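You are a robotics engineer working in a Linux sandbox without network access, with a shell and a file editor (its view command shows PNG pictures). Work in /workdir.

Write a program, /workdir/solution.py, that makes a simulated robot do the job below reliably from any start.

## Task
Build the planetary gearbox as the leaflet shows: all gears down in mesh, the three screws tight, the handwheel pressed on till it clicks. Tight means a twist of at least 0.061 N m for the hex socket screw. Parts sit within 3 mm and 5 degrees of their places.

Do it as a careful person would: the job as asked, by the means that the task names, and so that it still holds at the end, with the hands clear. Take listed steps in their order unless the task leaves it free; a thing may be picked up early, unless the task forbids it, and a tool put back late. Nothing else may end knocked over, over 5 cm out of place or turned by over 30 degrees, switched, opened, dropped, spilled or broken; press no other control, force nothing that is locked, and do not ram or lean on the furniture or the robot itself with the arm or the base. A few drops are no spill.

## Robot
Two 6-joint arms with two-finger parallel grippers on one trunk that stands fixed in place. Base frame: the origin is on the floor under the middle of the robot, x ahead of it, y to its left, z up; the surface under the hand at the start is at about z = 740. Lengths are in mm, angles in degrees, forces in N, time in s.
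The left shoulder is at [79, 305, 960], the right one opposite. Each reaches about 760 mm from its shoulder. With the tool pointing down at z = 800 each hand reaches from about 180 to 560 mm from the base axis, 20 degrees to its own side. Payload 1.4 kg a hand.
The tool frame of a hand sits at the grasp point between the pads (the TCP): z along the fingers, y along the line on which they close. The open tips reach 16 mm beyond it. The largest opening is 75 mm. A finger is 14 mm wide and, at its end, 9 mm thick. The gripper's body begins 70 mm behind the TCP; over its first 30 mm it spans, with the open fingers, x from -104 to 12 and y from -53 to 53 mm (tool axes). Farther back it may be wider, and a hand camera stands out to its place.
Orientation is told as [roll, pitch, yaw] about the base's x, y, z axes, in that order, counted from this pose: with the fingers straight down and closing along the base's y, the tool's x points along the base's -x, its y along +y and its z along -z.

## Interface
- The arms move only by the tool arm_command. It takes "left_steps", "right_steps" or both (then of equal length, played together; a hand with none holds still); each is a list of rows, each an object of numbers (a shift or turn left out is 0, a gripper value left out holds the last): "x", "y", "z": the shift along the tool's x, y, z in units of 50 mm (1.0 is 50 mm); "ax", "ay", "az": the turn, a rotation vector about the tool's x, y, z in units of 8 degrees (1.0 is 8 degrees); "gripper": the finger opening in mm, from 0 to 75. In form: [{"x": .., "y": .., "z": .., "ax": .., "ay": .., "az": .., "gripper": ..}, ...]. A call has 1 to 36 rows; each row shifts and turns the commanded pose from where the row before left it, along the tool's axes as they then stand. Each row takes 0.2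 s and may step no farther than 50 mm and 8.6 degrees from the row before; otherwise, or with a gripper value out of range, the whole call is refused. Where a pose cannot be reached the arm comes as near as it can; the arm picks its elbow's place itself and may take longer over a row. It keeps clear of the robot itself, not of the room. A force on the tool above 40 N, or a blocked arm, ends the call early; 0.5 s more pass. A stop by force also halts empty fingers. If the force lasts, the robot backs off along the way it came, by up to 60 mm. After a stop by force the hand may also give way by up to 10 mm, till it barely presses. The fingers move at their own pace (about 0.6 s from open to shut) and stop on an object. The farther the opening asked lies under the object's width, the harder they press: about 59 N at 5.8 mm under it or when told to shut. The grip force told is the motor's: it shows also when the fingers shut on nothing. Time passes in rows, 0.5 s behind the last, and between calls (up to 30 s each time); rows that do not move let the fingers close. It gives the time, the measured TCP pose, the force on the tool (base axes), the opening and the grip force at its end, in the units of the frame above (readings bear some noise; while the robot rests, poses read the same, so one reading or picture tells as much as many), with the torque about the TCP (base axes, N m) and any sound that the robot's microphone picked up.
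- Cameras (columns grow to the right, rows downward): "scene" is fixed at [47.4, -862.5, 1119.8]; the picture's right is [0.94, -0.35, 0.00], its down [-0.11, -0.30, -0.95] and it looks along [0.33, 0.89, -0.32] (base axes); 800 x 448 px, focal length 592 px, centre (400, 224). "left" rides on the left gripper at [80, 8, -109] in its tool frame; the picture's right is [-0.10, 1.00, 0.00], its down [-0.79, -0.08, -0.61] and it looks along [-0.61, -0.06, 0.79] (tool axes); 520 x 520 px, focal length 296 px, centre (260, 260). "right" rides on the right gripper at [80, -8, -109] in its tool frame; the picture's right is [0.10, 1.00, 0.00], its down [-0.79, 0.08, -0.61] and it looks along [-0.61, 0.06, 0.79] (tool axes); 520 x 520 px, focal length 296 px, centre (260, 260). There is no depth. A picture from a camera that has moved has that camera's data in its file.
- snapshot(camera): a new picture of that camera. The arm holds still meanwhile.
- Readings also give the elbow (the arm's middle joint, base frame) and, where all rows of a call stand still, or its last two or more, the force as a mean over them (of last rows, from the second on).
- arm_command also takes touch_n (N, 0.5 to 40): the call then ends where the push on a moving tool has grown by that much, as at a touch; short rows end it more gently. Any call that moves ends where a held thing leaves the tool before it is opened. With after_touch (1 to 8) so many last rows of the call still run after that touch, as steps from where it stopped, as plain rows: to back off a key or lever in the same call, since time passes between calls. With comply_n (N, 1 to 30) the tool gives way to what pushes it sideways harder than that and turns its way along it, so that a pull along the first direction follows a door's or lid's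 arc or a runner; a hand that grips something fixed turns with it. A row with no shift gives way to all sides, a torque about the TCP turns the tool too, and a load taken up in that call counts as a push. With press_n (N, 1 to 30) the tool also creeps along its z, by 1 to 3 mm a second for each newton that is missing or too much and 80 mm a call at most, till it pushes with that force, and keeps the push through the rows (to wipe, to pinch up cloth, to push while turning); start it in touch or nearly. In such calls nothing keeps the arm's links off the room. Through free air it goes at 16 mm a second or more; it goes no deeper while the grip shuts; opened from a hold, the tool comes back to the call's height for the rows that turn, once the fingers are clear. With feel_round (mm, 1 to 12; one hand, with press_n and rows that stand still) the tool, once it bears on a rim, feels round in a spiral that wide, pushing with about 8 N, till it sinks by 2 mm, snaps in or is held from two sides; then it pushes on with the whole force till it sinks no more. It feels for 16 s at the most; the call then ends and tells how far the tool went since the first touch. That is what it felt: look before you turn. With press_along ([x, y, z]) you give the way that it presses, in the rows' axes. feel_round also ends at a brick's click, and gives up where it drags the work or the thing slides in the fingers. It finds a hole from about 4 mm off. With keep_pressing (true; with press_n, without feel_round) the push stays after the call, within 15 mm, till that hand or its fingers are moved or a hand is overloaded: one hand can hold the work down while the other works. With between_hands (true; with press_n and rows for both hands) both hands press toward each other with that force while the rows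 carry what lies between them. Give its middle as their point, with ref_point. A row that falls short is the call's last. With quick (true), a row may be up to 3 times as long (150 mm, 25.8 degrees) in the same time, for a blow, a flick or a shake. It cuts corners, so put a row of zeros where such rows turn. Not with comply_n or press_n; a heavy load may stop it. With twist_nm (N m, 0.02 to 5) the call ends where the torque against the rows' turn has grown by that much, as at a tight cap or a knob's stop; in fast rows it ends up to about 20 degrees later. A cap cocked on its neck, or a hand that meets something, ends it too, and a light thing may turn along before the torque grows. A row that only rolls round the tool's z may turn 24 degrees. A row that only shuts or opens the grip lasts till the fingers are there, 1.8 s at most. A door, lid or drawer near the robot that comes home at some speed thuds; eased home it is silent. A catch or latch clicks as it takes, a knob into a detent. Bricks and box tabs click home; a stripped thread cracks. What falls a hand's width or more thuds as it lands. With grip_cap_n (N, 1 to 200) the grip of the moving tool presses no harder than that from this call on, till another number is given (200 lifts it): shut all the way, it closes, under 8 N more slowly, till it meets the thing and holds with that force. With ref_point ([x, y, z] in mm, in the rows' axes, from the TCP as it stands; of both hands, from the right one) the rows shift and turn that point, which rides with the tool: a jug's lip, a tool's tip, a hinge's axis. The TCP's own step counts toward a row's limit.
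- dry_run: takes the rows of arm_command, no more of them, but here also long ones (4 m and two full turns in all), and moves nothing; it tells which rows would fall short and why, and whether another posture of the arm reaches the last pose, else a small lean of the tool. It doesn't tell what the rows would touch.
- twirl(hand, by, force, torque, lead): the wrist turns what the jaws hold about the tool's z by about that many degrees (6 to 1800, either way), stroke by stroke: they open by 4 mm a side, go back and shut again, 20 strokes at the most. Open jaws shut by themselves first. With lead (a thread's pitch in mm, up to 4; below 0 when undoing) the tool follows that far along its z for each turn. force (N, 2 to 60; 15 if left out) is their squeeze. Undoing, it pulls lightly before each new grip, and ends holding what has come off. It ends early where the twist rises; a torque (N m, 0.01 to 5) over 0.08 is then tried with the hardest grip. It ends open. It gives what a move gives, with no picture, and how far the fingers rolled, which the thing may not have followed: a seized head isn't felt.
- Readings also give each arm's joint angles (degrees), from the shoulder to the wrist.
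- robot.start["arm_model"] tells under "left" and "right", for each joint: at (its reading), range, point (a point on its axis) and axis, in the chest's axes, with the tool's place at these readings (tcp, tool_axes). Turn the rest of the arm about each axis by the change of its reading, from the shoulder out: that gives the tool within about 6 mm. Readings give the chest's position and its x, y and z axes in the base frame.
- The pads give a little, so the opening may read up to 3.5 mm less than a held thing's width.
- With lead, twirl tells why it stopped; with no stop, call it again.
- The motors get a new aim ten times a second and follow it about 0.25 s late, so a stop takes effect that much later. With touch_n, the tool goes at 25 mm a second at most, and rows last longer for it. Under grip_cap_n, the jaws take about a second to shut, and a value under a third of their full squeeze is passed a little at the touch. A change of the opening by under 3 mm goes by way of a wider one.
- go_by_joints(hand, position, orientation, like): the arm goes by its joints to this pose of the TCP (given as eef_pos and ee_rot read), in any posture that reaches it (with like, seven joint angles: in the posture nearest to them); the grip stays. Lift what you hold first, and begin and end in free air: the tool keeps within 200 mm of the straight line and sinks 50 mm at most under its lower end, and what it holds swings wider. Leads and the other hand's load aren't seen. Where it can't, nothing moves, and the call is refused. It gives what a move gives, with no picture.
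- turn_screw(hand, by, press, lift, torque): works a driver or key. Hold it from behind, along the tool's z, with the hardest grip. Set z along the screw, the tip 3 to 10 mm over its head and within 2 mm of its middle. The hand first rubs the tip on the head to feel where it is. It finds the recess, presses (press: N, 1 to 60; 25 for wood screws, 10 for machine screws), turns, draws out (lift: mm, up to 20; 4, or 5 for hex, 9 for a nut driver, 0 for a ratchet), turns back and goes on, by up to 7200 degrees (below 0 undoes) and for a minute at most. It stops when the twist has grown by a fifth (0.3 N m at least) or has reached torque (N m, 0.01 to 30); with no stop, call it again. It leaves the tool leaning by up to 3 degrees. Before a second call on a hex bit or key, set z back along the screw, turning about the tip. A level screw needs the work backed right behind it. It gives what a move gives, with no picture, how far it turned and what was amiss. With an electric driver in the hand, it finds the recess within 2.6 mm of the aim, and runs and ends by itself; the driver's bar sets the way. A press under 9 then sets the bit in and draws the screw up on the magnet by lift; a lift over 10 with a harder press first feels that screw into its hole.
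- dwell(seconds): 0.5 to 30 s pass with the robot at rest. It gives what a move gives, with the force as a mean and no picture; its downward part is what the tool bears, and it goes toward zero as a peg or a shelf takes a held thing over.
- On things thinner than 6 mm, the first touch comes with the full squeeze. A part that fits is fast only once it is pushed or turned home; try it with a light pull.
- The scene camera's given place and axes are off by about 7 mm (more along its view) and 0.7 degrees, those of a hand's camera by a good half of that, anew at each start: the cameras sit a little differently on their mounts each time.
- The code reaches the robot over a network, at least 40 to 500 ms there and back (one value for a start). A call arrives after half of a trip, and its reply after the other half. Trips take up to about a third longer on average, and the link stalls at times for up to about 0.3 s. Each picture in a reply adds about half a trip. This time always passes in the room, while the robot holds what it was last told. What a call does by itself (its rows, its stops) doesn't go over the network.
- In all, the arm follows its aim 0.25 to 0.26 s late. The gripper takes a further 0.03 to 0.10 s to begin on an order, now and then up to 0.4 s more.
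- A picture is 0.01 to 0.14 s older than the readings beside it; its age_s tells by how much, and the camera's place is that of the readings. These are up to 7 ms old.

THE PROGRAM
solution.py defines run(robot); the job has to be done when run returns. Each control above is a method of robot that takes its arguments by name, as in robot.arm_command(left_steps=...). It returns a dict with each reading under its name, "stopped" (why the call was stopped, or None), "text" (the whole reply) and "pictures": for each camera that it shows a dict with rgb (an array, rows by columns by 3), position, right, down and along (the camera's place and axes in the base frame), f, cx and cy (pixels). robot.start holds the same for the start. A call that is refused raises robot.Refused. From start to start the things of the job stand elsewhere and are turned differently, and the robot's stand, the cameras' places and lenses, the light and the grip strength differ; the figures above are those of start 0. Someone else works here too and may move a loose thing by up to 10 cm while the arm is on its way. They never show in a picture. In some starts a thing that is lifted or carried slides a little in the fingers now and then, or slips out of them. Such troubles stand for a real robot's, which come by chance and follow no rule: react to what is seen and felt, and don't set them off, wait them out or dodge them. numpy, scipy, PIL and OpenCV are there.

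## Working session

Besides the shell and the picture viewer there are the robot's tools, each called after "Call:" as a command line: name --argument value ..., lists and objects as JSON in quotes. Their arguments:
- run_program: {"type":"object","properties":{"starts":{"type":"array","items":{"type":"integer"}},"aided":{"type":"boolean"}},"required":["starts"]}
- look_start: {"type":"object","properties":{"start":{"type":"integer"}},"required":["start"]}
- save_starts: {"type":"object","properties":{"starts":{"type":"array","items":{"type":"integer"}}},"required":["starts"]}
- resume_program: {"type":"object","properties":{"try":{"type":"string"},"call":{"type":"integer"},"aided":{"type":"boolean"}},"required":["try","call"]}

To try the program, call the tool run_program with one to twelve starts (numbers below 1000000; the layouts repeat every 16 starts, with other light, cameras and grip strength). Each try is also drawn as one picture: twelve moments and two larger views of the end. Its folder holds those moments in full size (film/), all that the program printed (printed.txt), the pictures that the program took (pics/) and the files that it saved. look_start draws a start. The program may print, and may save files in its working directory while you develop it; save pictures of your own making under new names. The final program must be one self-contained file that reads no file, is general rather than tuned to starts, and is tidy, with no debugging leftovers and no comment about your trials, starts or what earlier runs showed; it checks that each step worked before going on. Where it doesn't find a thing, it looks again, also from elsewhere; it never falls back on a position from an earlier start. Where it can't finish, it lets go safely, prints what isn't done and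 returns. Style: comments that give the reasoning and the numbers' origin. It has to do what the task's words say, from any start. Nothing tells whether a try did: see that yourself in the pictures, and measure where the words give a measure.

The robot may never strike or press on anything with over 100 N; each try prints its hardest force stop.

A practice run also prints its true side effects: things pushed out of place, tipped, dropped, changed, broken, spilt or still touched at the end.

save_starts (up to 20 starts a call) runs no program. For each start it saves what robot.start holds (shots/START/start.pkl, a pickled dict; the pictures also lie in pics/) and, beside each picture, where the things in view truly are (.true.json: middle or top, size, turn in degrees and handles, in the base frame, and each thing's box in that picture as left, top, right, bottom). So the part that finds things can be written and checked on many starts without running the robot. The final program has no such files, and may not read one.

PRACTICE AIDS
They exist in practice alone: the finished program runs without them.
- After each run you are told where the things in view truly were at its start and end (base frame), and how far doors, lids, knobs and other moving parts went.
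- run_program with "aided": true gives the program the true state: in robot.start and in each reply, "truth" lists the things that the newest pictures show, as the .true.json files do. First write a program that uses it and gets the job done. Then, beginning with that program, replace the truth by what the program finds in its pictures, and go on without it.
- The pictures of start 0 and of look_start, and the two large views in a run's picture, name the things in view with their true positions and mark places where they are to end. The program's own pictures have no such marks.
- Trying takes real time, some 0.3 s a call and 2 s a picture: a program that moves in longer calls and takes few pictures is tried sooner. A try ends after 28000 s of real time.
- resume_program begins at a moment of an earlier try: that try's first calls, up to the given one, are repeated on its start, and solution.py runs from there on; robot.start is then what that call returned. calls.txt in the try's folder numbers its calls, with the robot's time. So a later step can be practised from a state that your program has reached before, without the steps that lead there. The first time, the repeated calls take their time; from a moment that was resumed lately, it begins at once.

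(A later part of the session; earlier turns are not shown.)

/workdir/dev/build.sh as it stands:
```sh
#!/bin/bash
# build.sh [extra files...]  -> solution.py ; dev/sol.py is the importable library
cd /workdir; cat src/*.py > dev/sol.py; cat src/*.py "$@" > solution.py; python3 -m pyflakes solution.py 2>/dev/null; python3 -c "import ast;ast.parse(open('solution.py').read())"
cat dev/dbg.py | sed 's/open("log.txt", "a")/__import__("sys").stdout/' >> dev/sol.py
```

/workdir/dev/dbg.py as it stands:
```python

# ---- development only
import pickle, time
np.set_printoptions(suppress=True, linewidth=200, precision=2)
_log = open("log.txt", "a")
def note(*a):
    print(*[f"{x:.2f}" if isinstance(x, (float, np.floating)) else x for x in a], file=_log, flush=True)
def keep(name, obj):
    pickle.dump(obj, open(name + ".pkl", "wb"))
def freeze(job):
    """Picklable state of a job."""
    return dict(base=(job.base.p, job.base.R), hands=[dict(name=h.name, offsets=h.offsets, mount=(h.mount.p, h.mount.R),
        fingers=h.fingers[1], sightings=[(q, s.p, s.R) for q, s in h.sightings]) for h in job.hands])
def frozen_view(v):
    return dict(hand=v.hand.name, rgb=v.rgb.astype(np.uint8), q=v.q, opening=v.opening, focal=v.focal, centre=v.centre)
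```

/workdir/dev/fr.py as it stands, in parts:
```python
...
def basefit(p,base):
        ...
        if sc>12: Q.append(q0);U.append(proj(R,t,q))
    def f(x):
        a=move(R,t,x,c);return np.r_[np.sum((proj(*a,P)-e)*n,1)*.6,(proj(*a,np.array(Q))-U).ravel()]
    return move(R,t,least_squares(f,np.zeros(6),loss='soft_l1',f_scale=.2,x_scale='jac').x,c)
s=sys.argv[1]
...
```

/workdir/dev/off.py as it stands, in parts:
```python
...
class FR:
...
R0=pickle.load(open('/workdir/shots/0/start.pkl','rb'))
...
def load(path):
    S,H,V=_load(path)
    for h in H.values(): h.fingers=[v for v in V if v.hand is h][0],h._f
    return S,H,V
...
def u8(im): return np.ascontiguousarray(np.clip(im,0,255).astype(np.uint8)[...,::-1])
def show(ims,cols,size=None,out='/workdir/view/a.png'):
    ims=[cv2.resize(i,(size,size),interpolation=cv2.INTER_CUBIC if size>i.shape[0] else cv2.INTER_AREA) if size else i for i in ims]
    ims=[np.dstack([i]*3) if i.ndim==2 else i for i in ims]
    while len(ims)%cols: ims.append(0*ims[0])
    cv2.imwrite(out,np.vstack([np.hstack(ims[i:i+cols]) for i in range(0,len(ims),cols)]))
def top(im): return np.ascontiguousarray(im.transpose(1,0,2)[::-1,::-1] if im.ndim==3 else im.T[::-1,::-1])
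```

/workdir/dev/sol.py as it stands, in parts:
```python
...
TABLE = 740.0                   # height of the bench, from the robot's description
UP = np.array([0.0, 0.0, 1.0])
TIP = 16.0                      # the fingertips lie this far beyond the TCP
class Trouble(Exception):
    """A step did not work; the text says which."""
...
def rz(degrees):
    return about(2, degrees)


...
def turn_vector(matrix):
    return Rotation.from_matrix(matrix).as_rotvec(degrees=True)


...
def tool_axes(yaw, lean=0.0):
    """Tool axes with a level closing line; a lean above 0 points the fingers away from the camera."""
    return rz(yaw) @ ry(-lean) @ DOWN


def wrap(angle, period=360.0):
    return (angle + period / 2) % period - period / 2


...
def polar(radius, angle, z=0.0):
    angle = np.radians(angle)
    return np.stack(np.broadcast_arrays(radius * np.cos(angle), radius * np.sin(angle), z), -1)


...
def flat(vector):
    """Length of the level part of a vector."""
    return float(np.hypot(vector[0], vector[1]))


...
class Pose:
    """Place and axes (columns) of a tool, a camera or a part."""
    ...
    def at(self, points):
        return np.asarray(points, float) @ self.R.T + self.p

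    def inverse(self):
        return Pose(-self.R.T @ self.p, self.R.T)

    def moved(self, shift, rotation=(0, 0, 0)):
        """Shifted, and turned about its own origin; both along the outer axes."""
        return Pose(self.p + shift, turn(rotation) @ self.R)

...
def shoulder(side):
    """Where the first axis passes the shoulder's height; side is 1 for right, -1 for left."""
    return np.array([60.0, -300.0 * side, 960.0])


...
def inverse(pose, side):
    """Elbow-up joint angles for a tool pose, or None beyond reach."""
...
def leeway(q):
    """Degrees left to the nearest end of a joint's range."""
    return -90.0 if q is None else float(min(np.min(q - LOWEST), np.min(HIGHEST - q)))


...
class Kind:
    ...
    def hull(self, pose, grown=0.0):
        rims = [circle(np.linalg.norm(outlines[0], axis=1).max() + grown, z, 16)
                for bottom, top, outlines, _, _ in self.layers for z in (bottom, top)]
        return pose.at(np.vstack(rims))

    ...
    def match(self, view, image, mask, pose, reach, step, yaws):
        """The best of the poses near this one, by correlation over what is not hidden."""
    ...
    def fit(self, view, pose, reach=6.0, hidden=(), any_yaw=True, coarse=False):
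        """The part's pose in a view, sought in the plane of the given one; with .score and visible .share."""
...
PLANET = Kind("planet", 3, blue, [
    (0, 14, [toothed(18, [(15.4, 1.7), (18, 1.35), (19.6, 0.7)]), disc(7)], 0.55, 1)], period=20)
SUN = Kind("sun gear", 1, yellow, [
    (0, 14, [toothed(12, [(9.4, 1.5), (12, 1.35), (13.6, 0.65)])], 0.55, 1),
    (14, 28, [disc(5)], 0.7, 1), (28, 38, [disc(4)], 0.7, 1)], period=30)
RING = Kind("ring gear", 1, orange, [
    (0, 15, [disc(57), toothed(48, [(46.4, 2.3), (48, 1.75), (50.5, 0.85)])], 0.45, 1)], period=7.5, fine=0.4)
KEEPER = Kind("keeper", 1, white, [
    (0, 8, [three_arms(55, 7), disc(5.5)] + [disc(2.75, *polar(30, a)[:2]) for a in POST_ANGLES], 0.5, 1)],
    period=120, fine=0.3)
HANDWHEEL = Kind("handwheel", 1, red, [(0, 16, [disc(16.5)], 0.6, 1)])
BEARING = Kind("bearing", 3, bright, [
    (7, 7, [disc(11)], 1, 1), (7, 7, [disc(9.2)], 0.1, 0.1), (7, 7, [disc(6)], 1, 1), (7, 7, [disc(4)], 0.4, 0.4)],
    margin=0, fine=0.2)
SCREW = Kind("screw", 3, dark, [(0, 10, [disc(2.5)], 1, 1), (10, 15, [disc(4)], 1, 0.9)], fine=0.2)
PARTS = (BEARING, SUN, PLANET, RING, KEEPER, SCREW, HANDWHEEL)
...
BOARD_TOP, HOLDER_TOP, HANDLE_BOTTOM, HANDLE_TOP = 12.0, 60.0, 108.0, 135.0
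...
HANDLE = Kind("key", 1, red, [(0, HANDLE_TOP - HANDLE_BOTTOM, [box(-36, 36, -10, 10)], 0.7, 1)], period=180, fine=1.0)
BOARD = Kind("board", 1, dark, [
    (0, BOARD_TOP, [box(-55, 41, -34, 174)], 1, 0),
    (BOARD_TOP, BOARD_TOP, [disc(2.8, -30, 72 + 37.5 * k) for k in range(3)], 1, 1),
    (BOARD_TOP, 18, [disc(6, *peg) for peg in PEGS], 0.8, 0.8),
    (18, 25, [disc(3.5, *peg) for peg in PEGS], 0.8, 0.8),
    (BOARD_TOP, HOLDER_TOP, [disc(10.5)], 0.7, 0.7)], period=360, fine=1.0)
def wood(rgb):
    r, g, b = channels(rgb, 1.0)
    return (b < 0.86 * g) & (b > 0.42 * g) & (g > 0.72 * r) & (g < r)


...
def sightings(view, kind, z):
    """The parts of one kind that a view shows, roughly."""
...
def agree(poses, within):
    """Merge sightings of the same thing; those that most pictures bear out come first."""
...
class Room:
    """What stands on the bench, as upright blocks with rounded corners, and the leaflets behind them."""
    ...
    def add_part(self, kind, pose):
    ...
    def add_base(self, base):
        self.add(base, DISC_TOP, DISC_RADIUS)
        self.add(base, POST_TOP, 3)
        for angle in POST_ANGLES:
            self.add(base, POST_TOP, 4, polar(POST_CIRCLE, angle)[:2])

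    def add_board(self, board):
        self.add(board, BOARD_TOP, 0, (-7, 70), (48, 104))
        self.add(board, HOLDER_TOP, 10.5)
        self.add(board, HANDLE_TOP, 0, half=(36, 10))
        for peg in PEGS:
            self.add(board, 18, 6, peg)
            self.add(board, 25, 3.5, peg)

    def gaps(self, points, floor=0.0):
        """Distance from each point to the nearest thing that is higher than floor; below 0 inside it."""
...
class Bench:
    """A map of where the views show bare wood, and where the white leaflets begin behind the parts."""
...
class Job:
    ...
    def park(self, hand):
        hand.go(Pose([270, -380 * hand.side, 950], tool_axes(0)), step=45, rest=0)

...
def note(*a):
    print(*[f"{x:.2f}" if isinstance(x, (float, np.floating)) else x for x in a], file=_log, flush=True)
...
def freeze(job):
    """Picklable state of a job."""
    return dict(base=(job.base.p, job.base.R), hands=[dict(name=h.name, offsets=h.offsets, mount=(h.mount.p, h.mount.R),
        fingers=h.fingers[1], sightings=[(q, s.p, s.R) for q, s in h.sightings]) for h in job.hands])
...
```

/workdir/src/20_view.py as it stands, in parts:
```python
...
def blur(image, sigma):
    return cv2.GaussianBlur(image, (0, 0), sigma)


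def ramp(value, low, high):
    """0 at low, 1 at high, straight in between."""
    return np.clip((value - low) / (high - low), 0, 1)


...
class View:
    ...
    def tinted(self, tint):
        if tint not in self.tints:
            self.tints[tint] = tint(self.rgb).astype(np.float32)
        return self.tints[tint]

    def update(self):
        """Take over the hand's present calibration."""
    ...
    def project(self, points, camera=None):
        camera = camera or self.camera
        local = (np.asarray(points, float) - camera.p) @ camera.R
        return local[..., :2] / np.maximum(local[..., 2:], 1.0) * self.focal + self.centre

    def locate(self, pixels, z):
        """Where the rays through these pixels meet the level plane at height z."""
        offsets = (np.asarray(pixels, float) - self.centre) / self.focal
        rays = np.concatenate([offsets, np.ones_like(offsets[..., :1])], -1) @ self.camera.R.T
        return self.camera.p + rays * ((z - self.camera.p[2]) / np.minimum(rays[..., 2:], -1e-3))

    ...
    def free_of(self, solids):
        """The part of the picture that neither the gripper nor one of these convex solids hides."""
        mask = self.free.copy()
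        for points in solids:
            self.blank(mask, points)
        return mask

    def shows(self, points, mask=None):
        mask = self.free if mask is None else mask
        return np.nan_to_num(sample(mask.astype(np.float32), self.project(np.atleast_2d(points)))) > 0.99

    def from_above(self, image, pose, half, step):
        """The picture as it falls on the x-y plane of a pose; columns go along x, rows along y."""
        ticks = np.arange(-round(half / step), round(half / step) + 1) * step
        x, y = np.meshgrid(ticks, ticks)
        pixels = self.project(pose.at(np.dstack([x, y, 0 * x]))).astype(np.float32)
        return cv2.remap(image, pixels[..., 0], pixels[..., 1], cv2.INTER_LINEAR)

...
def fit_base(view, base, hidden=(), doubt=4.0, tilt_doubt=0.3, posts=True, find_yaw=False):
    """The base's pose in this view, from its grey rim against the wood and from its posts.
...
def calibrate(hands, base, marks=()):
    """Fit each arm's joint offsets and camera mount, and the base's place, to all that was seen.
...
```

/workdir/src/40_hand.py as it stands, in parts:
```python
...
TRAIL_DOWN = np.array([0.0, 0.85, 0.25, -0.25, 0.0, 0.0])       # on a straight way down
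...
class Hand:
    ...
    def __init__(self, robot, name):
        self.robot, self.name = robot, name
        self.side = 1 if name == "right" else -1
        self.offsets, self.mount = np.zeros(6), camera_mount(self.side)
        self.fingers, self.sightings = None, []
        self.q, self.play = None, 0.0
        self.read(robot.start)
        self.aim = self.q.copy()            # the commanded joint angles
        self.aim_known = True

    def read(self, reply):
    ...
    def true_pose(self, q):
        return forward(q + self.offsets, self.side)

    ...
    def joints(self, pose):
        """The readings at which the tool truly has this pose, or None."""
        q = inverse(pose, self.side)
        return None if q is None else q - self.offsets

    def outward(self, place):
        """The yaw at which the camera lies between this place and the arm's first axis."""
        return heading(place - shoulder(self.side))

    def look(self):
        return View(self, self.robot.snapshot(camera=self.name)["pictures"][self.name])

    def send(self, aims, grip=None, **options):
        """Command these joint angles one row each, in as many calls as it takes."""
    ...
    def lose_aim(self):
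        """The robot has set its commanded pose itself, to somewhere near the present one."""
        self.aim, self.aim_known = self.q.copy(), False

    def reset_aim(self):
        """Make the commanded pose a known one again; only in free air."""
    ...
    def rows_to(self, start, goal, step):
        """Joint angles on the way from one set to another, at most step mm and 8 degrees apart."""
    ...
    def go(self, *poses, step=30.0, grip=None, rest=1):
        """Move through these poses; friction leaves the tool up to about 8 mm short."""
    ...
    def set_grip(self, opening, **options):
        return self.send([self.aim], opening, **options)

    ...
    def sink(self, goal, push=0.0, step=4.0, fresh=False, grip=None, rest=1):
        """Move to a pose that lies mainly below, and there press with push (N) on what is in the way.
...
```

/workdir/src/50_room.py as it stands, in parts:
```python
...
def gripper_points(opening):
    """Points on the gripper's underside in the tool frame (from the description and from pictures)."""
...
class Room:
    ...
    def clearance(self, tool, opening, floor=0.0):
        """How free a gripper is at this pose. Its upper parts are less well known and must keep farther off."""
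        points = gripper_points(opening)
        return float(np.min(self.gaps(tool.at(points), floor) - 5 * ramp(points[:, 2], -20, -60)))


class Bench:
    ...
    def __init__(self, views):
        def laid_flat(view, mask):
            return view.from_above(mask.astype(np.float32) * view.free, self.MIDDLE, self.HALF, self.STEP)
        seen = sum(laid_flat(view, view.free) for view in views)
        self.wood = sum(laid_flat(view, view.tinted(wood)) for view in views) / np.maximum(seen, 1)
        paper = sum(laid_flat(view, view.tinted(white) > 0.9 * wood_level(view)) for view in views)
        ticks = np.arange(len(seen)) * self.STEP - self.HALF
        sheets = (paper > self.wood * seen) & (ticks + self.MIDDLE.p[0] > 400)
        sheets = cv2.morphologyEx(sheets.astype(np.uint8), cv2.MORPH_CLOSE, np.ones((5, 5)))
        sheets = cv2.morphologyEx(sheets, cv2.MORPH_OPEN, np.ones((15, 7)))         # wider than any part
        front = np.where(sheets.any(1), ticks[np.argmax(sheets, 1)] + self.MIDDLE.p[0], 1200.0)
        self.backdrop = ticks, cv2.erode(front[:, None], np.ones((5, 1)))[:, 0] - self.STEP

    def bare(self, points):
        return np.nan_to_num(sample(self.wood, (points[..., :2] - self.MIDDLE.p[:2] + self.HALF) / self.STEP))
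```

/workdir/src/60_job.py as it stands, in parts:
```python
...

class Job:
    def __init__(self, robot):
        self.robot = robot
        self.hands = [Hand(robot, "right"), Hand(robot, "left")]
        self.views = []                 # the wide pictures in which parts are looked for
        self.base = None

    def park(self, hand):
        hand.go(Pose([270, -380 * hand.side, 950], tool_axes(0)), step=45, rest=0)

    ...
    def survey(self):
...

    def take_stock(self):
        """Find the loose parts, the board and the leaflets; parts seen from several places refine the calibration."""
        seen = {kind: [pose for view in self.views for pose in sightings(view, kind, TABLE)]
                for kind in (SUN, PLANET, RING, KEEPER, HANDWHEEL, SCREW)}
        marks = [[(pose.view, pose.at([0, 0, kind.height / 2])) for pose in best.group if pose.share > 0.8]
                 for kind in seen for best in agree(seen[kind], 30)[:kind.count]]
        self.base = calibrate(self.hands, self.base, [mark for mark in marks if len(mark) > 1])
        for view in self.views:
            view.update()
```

```bash
cd /workdir
python3 - <<'E'
s=open('/workdir/src/60_job.py').read()
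a=s.index("    def take_stock(self):")
s=s[:a]+'''    def take_stock(self):
        """Find the loose parts, the board and the leaflets; parts seen from several places refine the calibration."""
        seen = {kind: [pose for view in self.views for pose in sightings(view, kind, TABLE)]
                for kind in PARTS if kind is not BEARING}
        marks = [[(pose.view, pose.at([0, 0, kind.height / 2])) for pose in best.group if pose.share > 0.8]
                 for kind in seen for best in agree(seen[kind], 30)[:kind.count]]
        rays = [(pose, pose.view.project(pose.at([0, 0, kind.height / 2])), kind.height / 2)
                for kind in seen for pose in seen[kind]]
        self.base = calibrate(self.hands, self.base, [mark for mark in marks if len(mark) > 1])
        for view in self.views:
            view.update()
        for pose, pixel, height in rays:
            pose.p = pose.view.locate(pixel, TABLE + height) - UP * height
        self.bench = Bench(self.views)
        seen[BEARING] = [pose for view in self.views for pose in sightings(view, BEARING, TABLE + BOARD_TOP)]
        self.board = self.find_board(agree(seen[BEARING], 12)[:3])
        self.loose = []
        for kind in PARTS:
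            found = [pose for pose in agree(seen[kind], 10 + kind.radius / 4) if self.plausible(kind, pose)]
            self.loose += [Thing(kind, pose) for pose in found[:kind.count]]

    def plausible(self, kind, pose):
        """Pegs, holes and posts look like screws, but no part lies inside another thing."""
        if kind is BEARING:
            return True
        return self.room().gaps(pose.at([[0, 0, 1.0]]))[0] > 0 and (kind is RING or len(pose.group) > 1)

    def find_board(self, bearings):
        """The board's pose, from the key's red handle and then from the board's own dark edges and pegs."""
        handles = agree([pose for view in self.views for pose in sightings(view, HANDLE, TABLE + HANDLE_BOTTOM)], 25)
        if not handles or not bearings:
            raise Trouble("the board with the key was not found")
        handle = handles[0]
        side = np.sign(np.median([handle.inverse().at(pose.p)[1] for pose in bearings]))
        guess = Pose([*handle.p[:2], TABLE], rz(handle.yaw + (0 if side > 0 else 180)))
        fits = []
        for view in sorted(self.views, key=lambda view: flat(view.camera.p - guess.p)):
            if view.shows(guess.at(np.column_stack([BOARD.layers[0][2][0], np.zeros(4)]))).sum() > 2 and len(fits) < 4:
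                image, mask = view.tinted(dark), view.free_of([HANDLE.hull(handle)]).astype(np.float32)
                pose = BOARD.match(view, image, mask, guess, 20, 2.0, np.arange(-8, 8.1, 2))
                fits.append(BOARD.match(view, image, mask, pose, 3, 1.0, [-1, 0, 1]))
        fits = [pose for pose in fits if pose.score > 0.4]
        note("board", guess.p, guess.yaw, [(f.p, f.yaw, f.score) for f in fits])
        if not fits:
            return guess
        return Pose(np.median([pose.p for pose in fits], 0),
                    guess.R @ rz(np.median([wrap(pose.yaw - guess.yaw) for pose in fits])))

    def room(self, without=None):
        room = Room(self.bench.backdrop)
        room.add_base(self.base)
        room.add_board(self.board)
        for thing in self.loose:
            if thing is not without:
                room.add_part(thing.kind, thing.pose)
        for thing in self.built:
            if thing is not without:
                room.add_part(thing.kind, self.base @ thing.pose)
        return room
'''
s=s.replace('''class Job:
''','''class Thing:
    """A part and where it is: on the bench, or once it is built in, in the base's frame."""

    def __init__(self, kind, pose):
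        self.kind, self.pose = kind, pose


class Job:
''').replace('''        self.base = None
''','''        self.base = self.board = self.bench = None
        self.loose, self.built = [], []
''',1)
open('/workdir/src/60_job.py','w').write(s)
E
dev/build.sh; cd dev; cat >> off.py <<'E'
import json
def truth(s):
    T={}
    for f in glob.glob(f'/workdir/shots/{s%16}/pics/*.true.json'):
        d=json.load(open(f));d=d if isinstance(d,list) else d['things']
        for t in d: T[tuple(t['centre'])]=t
    return list(T.values())
def mkjob(path):
    S,H,V=load(path);j=Job(FR(R0));j.hands=[H['right'],H['left']];j.views=V;j.base=Pose(*S['state']['base']);return j
E
cat > t9.py <<'E'
from off import *
cv2.setNumThreads(1);ims=[]
for f in sys.argv[1:]:
    j=mkjob(f+'/survey.pkl');t=time.time();j.take_stock();print(f[-7:],f'{time.time()-t:.0f}s',' '.join(f"{t.kind.name[:2]}({t.pose.p[0]:.0f},{t.pose.p[1]:.0f} w{t.pose.weight:.1f})" for t in j.loose))
    P=Pose([480,0,745]);acc=np.array([np.where(v.from_above(v.free,P,520,2)[...,None]>0,v.from_above(v.rgb,P,520,2),np.nan) for v in j.views if v.opening<20])
    im=u8(np.nan_to_num(np.nanmedian(acc,0)));k=np.arange(-260,261)*2.;X,Y=np.meshgrid(k+480,k)
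    g=np.concatenate([j.room().gaps(np.column_stack([x,y,0*x+745])) for x,y in zip(X,Y)]).reshape(X.shape)
    im[abs(g-2)<1.1]=(0,255,0);ims.append(top(im)[110:430])
    pickle.dump(dict(state=freeze(j),loose=[(t.kind.name,t.pose.p,t.pose.R) for t in j.loose],board=(j.board.p,j.board.R),bench=j.bench),open(f+'/stock.pkl','wb'))
show(ims,2)
E
python3 t9.py ../runs/009_start{32,33,37,44} 2>&1 | grep -v -i warn | cut -c1-420
```

```text
board [ 394.66 -348.81  740.  ] 0.00 [(array([ 396.17, -347.1 ,  740.  ]), np.float64(-2.471177572242533), 0.5489344596862793), (array([ 393.13, -351.35,  740.  ]), np.float64(-2.130233634455824), 0.7028971910476685), (array([ 392.07, -350.62,  740.  ]), np.float64(-1.8271672686488825), 0.8342065811157227), (array([ 393.95, -348.47,  740.  ]), np.float64(-1.730214127521371), 0.7263656258583069)]
  im=u8(np.nan_to_num(np.nanmedian(acc,0)));k=np.arange(-260,261)*2.;X,Y=np.meshgrid(k+480,k)
start32 33s be(421,-204 w2.6) be(393,-248 w1.9) be(390,-299 w1.7) su(483,-412 w1.2) pl(409,-89 w6.9) pl(358,284 w3.3) pl(554,220 w2.2) ri(315,164 w3.2) ke(466,34 w3.2) sc(438,-148 w7.1) sc(462,117 w3.3) sc(300,-413 w2.3) ha(289,-271 w5.1)
board [ 476.46 -375.47  740.  ] 0.00 [(array([ 478.11, -379.08,  740.  ]), np.float64(1.931383440203201), 0.7378021478652954), (array([ 478.43, -377.54,  740.  ]), np.float64(1.5886629432735286), 0.695027232170105), (array([ 477.75, -379.1 ,  740.  ]), np.float64(1.7556215342534234), 0.7566665410995483), (array([ 475.78, -381.08,  740.  ]), np.float64(2.1187991117196856), 0.8711329102516174)]
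start33 25s be(465,-274 w1.7) be(496,-235 w1.6) be(480,-339 w0.4) su(549,-242 w4.3) pl(370,268 w3.1) pl(526,151 w2.3) pl(565,216 w1.5) ri(348,61 w3.5) ke(501,29 w4.2) sc(386,-240 w6.6) sc(533,-128 w5.8) sc(474,-440 w1.9) ha(335,-293 w4.7)
board [ 416.31 -290.97  740.  ] 0.00 [(array([ 423.14, -288.76,  740.  ]), np.float64(0.3607678265488396), 0.4339838922023773), (array([ 420.77, -289.45,  740.  ]), np.float64(0.23088294482014607), 0.7074339389801025), (array([ 419.5 , -292.05,  740.  ]), np.float64(0.26353769164019475), 0.8205762505531311), (array([ 418.97, -293.96,  740.  ]), np.float64(0.2866297265082882), 0.7594649791717529)]
start37 35s be(413,-145 w1.0) be(393,-191 w0.3) be(443,-221 w0.2) su(290,-232 w3.3) pl(465,70 w5.6) pl(412,269 w3.6) pl(455,346 w2.5) ri(302,153 w3.8) ke(467,-43 w4.7) sc(407,55 w7.3) sc(470,-135 w3.9) sc(544,-141 w3.5) ha(512,-238 w3.1)
board [ 510.85 -242.59  740.  ] 0.00 [(array([ 516.46, -238.16,  740.  ]), np.float64(0.29867122598019985), 0.7076311707496643), (array([ 516.01, -235.85,  740.  ]), np.float64(0.21963988375319818), 0.7768205404281616), (array([ 516.15, -236.41,  740.  ]), np.float64(0.44964862472754097), 0.8569581508636475), (array([ 516.24, -236.49,  740.  ]), np.float64(0.07294956732835754), 0.8416433334350586)]
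start44 29s be(515,-142 w0.8) be(513,-196 w0.7) be(519,-90 w0.5) su(448,188 w4.2) pl(588,1 w5.2) pl(574,241 w2.4) pl(538,330 w2.0) ri(419,332 w2.9) ke(559,108 w6.0) sc(533,7 w6.8) sc(439,-148 w4.7) sc(450,-187 w1.5) ha(357,-124 w4.7)
```

View /workdir/view/a.png

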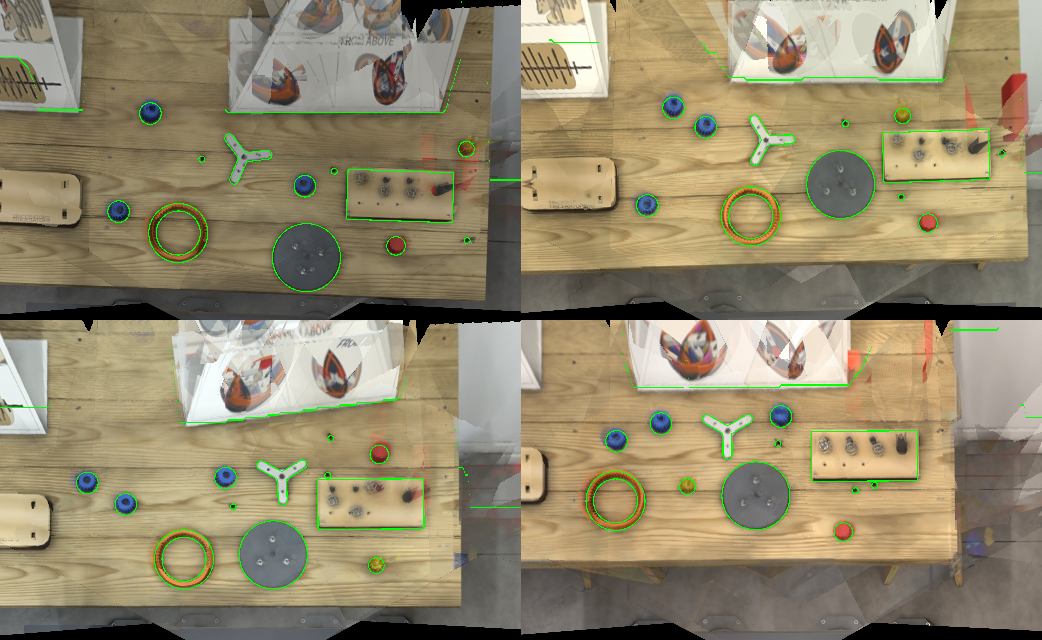

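```bash
cd /workdir && python3 - <<'E'
s=open('src/50_room.py').read()
a=s.index("        sheets = cv2.morphologyEx(sheets.astype");b=s.index("    def bare(")
s=s[:a]+'''        sheets = cv2.morphologyEx(sheets.astype(np.uint8), cv2.MORPH_CLOSE, np.ones((7, 7)))
        sheets = cv2.morphologyEx(sheets, cv2.MORPH_OPEN, np.ones((15, 7)))         # wider than any part
        front = np.argmax(sheets, 1)
        # A leaflet stands on the bench; pale floor beyond the bench's end has no wood before it.
        standing = sheets.any(1) & (self.wood[np.arange(len(front)), front - 8] > 0.5)
        standing = cv2.blur(standing[:, None].astype(np.float32), (1, 21))[:, 0] > 0.45
        front = np.where(standing & sheets.any(1), ticks[front] + self.MIDDLE.p[0], 1200.0)
        self.backdrop = ticks, cv2.erode(front[:, None], np.ones((5, 1)))[:, 0] - self.STEP

'''+s[b:]
open('src/50_room.py','w').write(s)
E
cat > src/55_grasp.py <<'E'

# ---------------------------------------------------------------- grasps

class Grip:
    """How a kind of part is held: where on the part, how wide it is there, and how high the fingertips end."""

    def __init__(self, width, tips, gap, at=0.0, ways=(0.0,), straddle=None):
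        self.width, self.tips, self.at, self.ways = width, tips, at, ways
        self.opening = width + 2 * gap
        self.straddle = straddle or self.opening        # the opening at which the tips reach the ground beside it


# at is the distance from the part's middle along its x; ways are the tool's yaws in the part's frame.
GRIPS = {
    BEARING: Grip(22, 0.5, 5),
    SUN: Grip(10, 17, 7, straddle=42),          # by the shaft: the teeth must stay free
    PLANET: Grip(39, 1.5, 6),                   # the pads close on two teeth each
    RING: Grip(10.5, 2, 7, 51.7, (90, -90)),    # by its wall; it is wider than the gripper
    KEEPER: Grip(14, 0.7, 7, 21, (0,)),         # across an arm, with the hub toward the camera
    SCREW: Grip(8, 10, 7),                      # by the head
    HANDWHEEL: Grip(33, 5, 7),
}
LEANS = (0, 7, -7, 14, -14, -21, 21, 28, 35, 42, 48)
HOVER = 50.0


def holding(kind, yaw, lean):
    """The tool's pose in a part's frame."""
    grip = GRIPS[kind]
    # A leaning finger ends in a corner 5 mm off its middle, and should meet the part 3 mm above that.
    height = grip.tips + TIP * np.cos(np.radians(lean)) + 5 * abs(np.sin(np.radians(lean)))
    back = (height - grip.tips - 3) * np.tan(np.radians(lean))
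    return Pose(polar(-back, yaw, height) + [grip.at, 0, 0], tool_axes(yaw, lean))


def alike(kind, pose):
    """All the poses in which a part looks the same."""
    return [pose @ Pose([0, 0, 0], rz(angle)) for angle in np.arange(0, 360, kind.period or 6.0)]


def effort(hand, room, tool, opening, floor):
    """How awkward a tool pose and the way down to it are; infinite where they are not possible."""
    spare = min(leeway(hand.joints(pose)) for pose in (tool, tool.moved(UP * HOVER), tool.moved(-UP * 15)))
    if spare < 2:
        return np.inf
    clear = room.clearance(tool, opening, floor)
    if clear < -1:
        return np.inf
    swing = wrap(tool.yaw + 180 - hand.outward(tool.p))
    return 3 * ramp(spare, 14, 2) ** 2 + 6 * ramp(clear, 6, -1) ** 2 + 0.4 * (swing / 90) ** 2


def best_pick(hand, room, thing, lean, way):
    """The least effort to take a thing with this lean, and the thing's pose that goes with it."""
    hold, grip = holding(thing.kind, way, lean), GRIPS[thing.kind]
    options = []
    for pose in alike(thing.kind, thing.pose):
        tool = pose @ hold
        cost = effort(hand, room, tool.moved(-UP * grip.tips), grip.straddle, pose.p[2])
        if cost < np.inf:
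            eye = (tool @ hand.mount).p
            for rise in (0, HOVER):         # the key may stand between the camera and the part
                cost += 0.7 * (room.gaps(np.linspace(pose.p + UP * 40, eye + UP * rise, 20)).min() < 5)
        options.append((cost, pose))
    return min(options, key=lambda option: option[0])


def best_place(hand, room, kind, seats, hold, floor=0.0):
    """The least effort to set a held part on one of these seats, and that seat as the part should lie."""
    opening = GRIPS[kind].width + 6
    options = [(effort(hand, room, pose @ hold, opening, floor), pose) for seat in seats for pose in alike(kind, seat)]
    return min(options, key=lambda option: option[0])


def clear_way(hand, room, goal, opening, load=None):
    """Poses that lead the hand to a goal, as low as the things on the bench allow; load: points in the tool frame."""
    start = hand.pose
    points = gripper_points(opening)[::3]
    points = points if load is None else np.vstack([points, load])

    def raised(pose, z):
        """High poses reach less far, so they are drawn in toward the shoulder."""
        pose = Pose([*pose.p[:2], max(z, pose.p[2])], pose.R)
        for _ in range(25):
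            if leeway(hand.joints(pose)) > 1:
                break
            pose = pose.moved(polar(-8, hand.outward(pose.p)))
        return pose
    ways = []
    for z in range(int(min(start.p[2], goal.p[2])), 975, 15):
        way = [raised(start, z), raised(goal, z), goal]
        if min(leeway(hand.joints(pose)) for pose in way[:2]) < -2:
            continue
        aims = hand.rows_to(hand.joints(way[0]), hand.joints(way[1]), 20)
        # On its way the tool sags by up to 12 mm and cuts the corners.
        clear = min(room.gaps(hand.true_pose(q).at(points) - UP * 12).min() for q in aims)
        if clear > 12:
            return way
        ways.append((clear, way))
    if not ways or max(clear for clear, _ in ways) < 0:
        raise Trouble("there is no clear way")
    return max(ways, key=lambda way: way[0])[1]
E
cat > src/65_work.py <<'E'

    # ------------------------------------------------------------ moving parts

    def travel(self, hand, goal, opening=None, thing=None):
        """Bring a hand to a pose over the bench, with the other one out of its way."""
        for other in self.hands:
            if other is not hand and flat(other.pose.p - [270, -380 * other.side, 0]) > 40:
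                self.park(other)
        hand.reset_aim()
        load = None if thing is None else thing.kind.hull(hand.hold.inverse())
        way = clear_way(hand, self.room(thing), goal, max(hand.opening, opening or 0), load)
        hand.go(way[0], step=20, rest=1)
        hand.go(*way[1:2], step=35, grip=opening, rest=1)
        hand.go(goal, step=15, rest=1)

    def in_the_way(self, thing):
        """Tall things that may hide a loose part."""
        key = self.board @ Pose([0, 0, HANDLE_BOTTOM])
        return [key.at([[x, y, z] for x in (-39, 39) for y in (-13, 13) for z in (-3, 30)])]

    def refind(self, hand, thing, reach, any_yaw=False):
        """Take a picture and correct a loose thing's pose; tells whether it showed."""
        view = hand.look()
        pose = thing.kind.fit(view, thing.pose, reach, self.in_the_way(thing), any_yaw)
        note(" refind", thing.kind.name, pose.p - thing.pose.p, wrap(pose.yaw - thing.pose.yaw), pose.score, pose.share)
        snap(view, "find", thing.kind, pose)
        if pose.score < 0.55 or pose.share < 0.4:
            return False
        if thing.kind.period:
            pose = pose @ Pose([0, 0, 0], rz(wrap(pose.yaw - thing.pose.yaw, thing.kind.period) + thing.pose.yaw - pose.yaw))
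        thing.pose = pose
        return True

    def pick(self, hand, thing, hold):
        kind, grip = thing.kind, GRIPS[thing.kind]
        self.travel(hand, (thing.pose @ hold).moved(UP * HOVER), grip.straddle)
        if not self.refind(hand, thing, 15, any_yaw=True):
            raise Trouble("lost")
        hand.sink((thing.pose @ hold).moved(UP * (kind.height - grip.tips + 12)), fresh=True)
        self.refind(hand, thing, 5)
        # The open tips touch the ground beside the part: that tells its height better than any picture.
        ground = TABLE + BOARD_TOP * (thing.pose.p[2] > TABLE + 6)
        touch = Pose([*thing.pose.p[:2], ground - grip.tips], thing.pose.R) @ hold
        hand.sink(touch.moved(UP * 6))
        note(" before touch", hand.pose.p - touch.p)
        hand.sink(touch.moved(-UP * 7), rest=2)
        drop = hand.pose.p[2] - touch.p[2]
        note(" touch", hand.pose.p - touch.p, turn_vector(hand.pose.R @ touch.R.T), hand.force)
        thing.pose = thing.pose.moved(UP * drop)
        self.refind(hand, thing, 5)
        goal = thing.pose @ hold
        if goal.p[2] > hand.pose.p[2] + 2 or flat(goal.p - hand.pose.p) > 1.5:
            hand.rise(goal.p[2] - hand.pose.p[2] + 25)
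            hand.sink(goal.moved(UP * 10), fresh=True, grip=grip.opening)
            self.refind(hand, thing, 4)
            goal = thing.pose @ hold
            hand.sink(goal.moved(UP * 4))
            hand.sink(goal, rest=2)
        else:
            hand.ease()
        note(" at grasp", (goal.inverse() @ hand.pose).p)
        hand.set_grip(0)
        hand.hold = thing.pose.inverse() @ hand.pose
        note(" shut", hand.opening, (goal.inverse() @ hand.pose).p)
        self.see_held(hand, thing, hand.look(), 4)
        hand.rise(35)
        self.see_held(hand, thing, hand.look(), 4)

    def see_held(self, hand, thing, view, reach, hidden=()):
        before = view.tool @ hand.hold.inverse()
        pose = thing.kind.fit(view, before, reach, hidden, any_yaw=False)
        snap(view, "held", thing.kind, pose)
        note(" held", (view.tool.inverse() @ pose).p, view.tool.R.T @ (pose.p - before.p), wrap(pose.yaw - before.yaw), pose.score, pose.share, hand.opening)
        if pose.score > 0.55:
            hand.hold = pose.inverse() @ view.tool
        return pose.score > 0.55

    def see_base(self, hand, thing, view, doubt=4.0):
        hidden = [thing.kind.hull(view.tool @ hand.hold.inverse(), 1)] if thing else []
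        base = fit_base(view, self.base, hidden, doubt)
        note(" base", None if base is None else (base.p - self.base.p, wrap(base.yaw - self.base.yaw), base.R[:2, 2] * 57.3, base.rim_points, base.posts_seen))
        if base is not None:
            self.base = base
        return base is not None

    def insert(self, hand, thing, seat, entry, push=4.0):
        """Lower the held part onto its seat (in the base's frame); entry is the height at which it first meets something."""
        def tool(height):
            return self.base @ Pose([*seat.p[:2], height], seat.R) @ hand.hold

        def where():
            part = self.base.inverse() @ hand.pose @ hand.hold.inverse()
            return np.array([*(part.p - seat.p), wrap(part.yaw - seat.yaw), *part.R[:2, 2] * 57.3])
        self.travel(hand, tool(entry + 35), thing=thing)
        view = hand.look()
        self.see_base(hand, thing, view)
        self.see_held(hand, thing, view, 3)
        hand.sink(tool(entry + 16), fresh=True)
        note(" at 16", where())
        hand.sink(tool(entry + 9))
        view = hand.look()
        self.see_base(hand, thing, view, 2)
        self.see_held(hand, thing, view, 2)
        note(" at 9", where())
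        hand.sink(tool(entry + 5))
        note(" at 5", where())
        hand.sink(tool(entry + 1.5))
        view = hand.look()
        self.see_base(hand, thing, view, 2)
        snap(view, "entry", thing.kind, self.base @ seat)
        note(" at 1.5", where())
        hand.sink(tool(seat.p[2]), push=push, step=3, rest=3)
        view = hand.look()
        self.see_base(hand, thing, view, 2)
        self.see_held(hand, thing, view, 2)
        note(" down", where(), hand.force)
        return where()[2]

    def let_go(self, hand, thing):
        hand.ease()
        hand.set_grip(GRIPS[thing.kind].width + 7)
        hand.rise(50)
        hand.hold = None
E
python3 - <<'E'
s=open('/workdir/src/40_hand.py').read()
s+='''
    def ease(self):
        """Take the push off, without moving."""
        aim = self.aim.copy()
        aim[1:4] = self.q[1:4] + 0.5 * TRAIL_DOWN[1:4]
        return self.send(self.rows_to(self.aim, aim, 10.0))
'''
s=s.replace("self.fingers, self.sightings = None, []","self.fingers, self.sightings = None, []\n        self.hold = None                    # the tool's pose in the frame of the part that it holds")
open('/workdir/src/40_hand.py','w').write(s)
s=open('/workdir/dev/dbg.py').read()
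s+='''
_snaps = []
def snap(view, tag, kind=None, pose=None):
    d = frozen_view(view); d.update(offsets=view.hand.offsets, mount=(view.hand.mount.p, view.hand.mount.R), tag=tag,
        kind=kind and kind.name, pose=pose and (pose.p, pose.R))
    _snaps.append(0)
    note("   #", len(_snaps) - 1, tag)
    with open("snaps.pkl", "ab") as f:
        pickle.dump(d, f)
def thaw_job(robot, path):
    S = pickle.load(open(path, "rb"))
    job = Job(robot)
    for h, d in zip(job.hands, S["state"]["hands"]):
        h.offsets, h.mount = d["offsets"], Pose(*d["mount"])
    job.base, job.board = Pose(*S["state"]["base"]), Pose(*S["board"])
    job.bench = Bench.__new__(Bench); job.bench.__dict__.update(S["bench"])
    K = {k.name: k for k in PARTS}
    job.loose = [Thing(K[n], Pose(p, R)) for n, p, R in S["loose"]]
    job.built = [Thing(K[n], Pose(p, R)) for n, p, R in S.get("built", [])]
    return job
def freeze_job(job, name):
    keep(name, dict(state=freeze(job), loose=[(t.kind.name, t.pose.p, t.pose.R) for t in job.loose], built=[(t.kind.name, t.pose.p, t.pose.R) for t in job.built],
        board=(job.board.p, job.board.R), bench=job.bench.__dict__))
'''
s=s.replace('''fingers=h.fingers[1],''','''fingers=h.fingers and h.fingers[1],''')
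s=s.replace('''    print(*[f"{x:.2f}" if isinstance(x, (float, np.floating)) else x for x in a], file=_log, flush=True)''','''    def f(x):
        return f"{x:.2f}" if isinstance(x, (float, np.floating)) else " ".join(map(f, x)) if isinstance(x, (tuple, list)) else "[" + " ".join(f"{v:.1f}" for v in x.ravel()) + "]" if isinstance(x, np.ndarray) else str(x)
    print(*map(f, a), file=_log, flush=True)''')
open('/workdir/dev/dbg.py','w').write(s)
s=open('/workdir/dev/t9.py').read()
import re
s=re.sub(r"    pickle.dump\(.*\n","    freeze_job(j,f+'/stock')\n",s)
open('/workdir/dev/t9.py','w').write(s)
E
dev/build.sh; cd dev; python3 t9.py ../runs/009_start{32,33,37,44} 2>&1 | grep -c start
cat > t10.py <<'E'
from off import *
for f in sys.argv[1:]:
    j=thaw_job(FR(R0),f+'/stock.pkl');t0=time.time();print(f[-7:],end=' ')
    for t in j.loose:
        room=j.room(t);o=[]
        for h in j.hands:
            for lean in LEANS:
                for way in GRIPS[t.kind].ways:
                    c,p=best_pick(h,room,t,lean,way);o.append((c+(lean/15)**2,h.name[0],lean,wrap(p.yaw+way)))
        o.sort();print(t.kind.name[:2],'%.1f %s l%d y%.0f |'%o[0],end=' ')
    print(time.time()-t0)
E
python3 t10.py ../runs/009_start{32,33,37,44}
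```

```text
4
start32 be 0.0 r l0 y12 | be 0.0 r l0 y0 | be 5.1 r l-14 y120 | su 0.0 r l0 y7 | pl 0.0 r l0 y40 | pl 0.0 l l0 y-12 | pl 0.2 l l7 y-14 | ri 0.0 l l0 y-17 | ke 0.2 l l0 y37 | sc 0.0 r l0 y24 | sc 0.0 l l0 y-24 | sc 0.0 r l0 y-24 | ha 0.0 r l0 y6 | 22.28199338912964
start33 be 0.0 r l0 y0 | be 0.0 r l0 y6 | be 1.9 r l-14 y54 | su 0.2 r l7 y17 | pl 0.0 l l0 y-15 | pl 0.1 l l0 y-70 | pl 0.4 l l0 y-94 | ri 0.0 l l0 y-32 | ke 1.0 r l-7 y151 | sc 0.0 r l0 y12 | sc 0.2 r l7 y18 | sc 2.1 r l-7 y-30 | ha 0.0 r l0 y0 | 19.09902858734131
start37 be 0.0 r l0 y18 | be 0.0 r l0 y18 | be 1.2 r l-14 y96 | su 0.0 r l0 y13 | pl 0.0 l l0 y-20 | pl 0.0 l l0 y-10 | pl 0.0 l l0 y4 | ri 0.0 l l0 y-22 | ke 0.3 r l7 y61 | sc 0.0 l l0 y-36 | sc 1.0 r l0 y0 | sc 0.3 r l0 y102 | ha 0.0 r l0 y6 | 25.23406744003296
start44 be 0.2 r l7 y18 | be 7.3 r l-7 y60 | be 0.3 r l7 y-6 | su 0.0 l l0 y-24 | pl 5.2 l l28 y-32 | pl 0.4 l l0 y-100 | pl 0.1 l l0 y40 | ri 0.0 l l0 y15 | ke 2.0 l l21 y-60 | sc 1.9 l l-14 y84 | sc 0.2 r l7 y0 | sc 8.0 r l42 y-6 | ha 0.0 r l0 y30 | 15.850405216217041
```

```bash
cd /workdir && tail -3 runs/009_start32/calls.txt | cut -c1-150
cat > dev/r2.py <<'E'
def direct(job, thing, seats, hands=None):
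    room = job.room(thing); o = []
    for h in hands or job.hands:
        for lean in LEANS:
            if o and (lean / 15) ** 2 > min(x[0] for x in o): continue
            for way in GRIPS[thing.kind].ways:
                c, p = best_pick(h, room, thing, lean, way)
                if c == np.inf: continue
                hold = holding(thing.kind, way, lean)
                c2, s = best_place(h, room, thing.kind, [job.base @ s for s in seats], hold, TABLE + 10)
                o.append((c + c2 + (lean / 15) ** 2, h, hold, p, job.base.inverse() @ s, lean))
    return min(o, key=lambda x: x[0])
def do(job, thing, seats, entry, push=4.0):
    c, hand, hold, thing.pose, seat, lean = direct(job, thing, seats)
    note("==", thing.kind.name, c, hand.name, lean, thing.pose.p, seat.p)
    job.pick(hand, thing, hold)
    r = job.insert(hand, thing, seat, entry, push)
    job.let_go(hand, thing)
    snap(hand.look(), "after")
    job.loose.remove(thing); thing.pose = seat; job.built.append(thing)
    print(thing.kind.name, round(r, 1), hand.reply["time_s"])
def run(robot):
    cv2.setNumThreads(1)
    job = thaw_job(robot, "/workdir/runs/009_start32/stock.pkl")
    for h in job.hands: h.lose_aim(); h.reset_aim()
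    for k, t in enumerate([t for t in job.loose if t.kind is BEARING]):
        do(job, t, [Pose(polar(30, 120 * k, 10.7))], 28)
    do(job, [t for t in job.loose if t.kind is SUN][0], [Pose([0, 0, 10.7])], 28)
    freeze_job(job, "stock")
E
dev/build.sh dev/dbg.py dev/r2.py
```

```text
62 105.7 s arm_command
63 105.8 s snapshot
64 107.3 s arm_command
```

Call:
resume_program --try "009_start32" --call 64

```text
start 32: the program ran to its end; ended at 274 s after 126 calls; force stops 0; side effects: none; picture: runs/010_start32/film.png
truly, at the start (base frame, mm): gearbox base middle [278.0, -87.0, 754.0], turned -42.0 degrees; ball bearing middle [435.0, -194.0, 761.0], turned -90.0 degrees; planet gear middle [556.0, 236.0, 747.0], turned 148.0 degrees; ball bearing middle [412.0, -239.0, 755.0], turned -126.0 degrees; planet gear middle [356.0, 292.0, 747.0], turned -170.0 degrees; ball bearing middle [410.0, -290.0, 755.0], turned -114.0 degrees; planet gear middle [422.0, -78.0, 747.0], turned 123.0 degrees; sun gear middle [510.0, -401.0, 759.0], turned 83.0 degrees; ring gear middle [319.0, 171.0, 747.0], turned -108.0 degrees; three-armed keeper middle [482.0, 54.0, 744.0], turned -51.0 degrees; hex socket screw middle [454.0, -136.0, 747.0], turned 66.0 degrees; hex socket screw middle [467.0, 129.0, 747.0], turned -154.0 degrees; hex socket screw middle [326.0, -407.0, 747.0], turned 27.0 degrees; handwheel middle [310.0, -266.0, 748.0], turned 153.0 degrees; tee handle hex key middle [420.0, -341.0, 813.0], turned 0.0 degrees; planetary gearbox leaflet middle [667.0, -130.0, 873.0], turned -88.0 degrees
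truly, at the end (base frame, mm): gearbox base middle [278.0, -87.0, 754.0], turned -42.0 degrees; ball bearing middle [273.0, -70.0, 753.0], turned -50.0 degrees; planet gear middle [556.0, 236.0, 747.0], turned 148.0 degrees; ball bearing middle [249.0, -81.0, 754.0], turned -53.0 degrees; planet gear middle [356.0, 292.0, 747.0], turned -170.0 degrees; ball bearing middle [410.0, -290.0, 755.0], turned -114.0 degrees; planet gear middle [422.0, -78.0, 747.0], turned 123.0 degrees; sun gear middle [278.0, -90.0, 774.0], turned 109.0 degrees; ring gear middle [319.0, 171.0, 747.0], turned -108.0 degrees; three-armed keeper middle [482.0, 54.0, 744.0], turned -51.0 degrees; hex socket screw middle [454.0, -136.0, 747.0], turned 66.0 degrees; hex socket screw middle [467.0, 129.0, 747.0], turned -154.0 degrees; hex socket screw middle [326.0, -407.0, 747.0], turned 27.0 degrees; handwheel middle [310.0, -266.0, 748.0], turned 153.0 degrees; model plinth middle [371.0, 462.0, 749.0], turned -90.0 degrees; tee handle hex key middle [420.0, -341.0, 813.0], turned 0.0 degrees
bearing 11.6 145.4
bearing 17.4 183.0
bearing 15.7 223.9
sun gear 5.6 273.6
```

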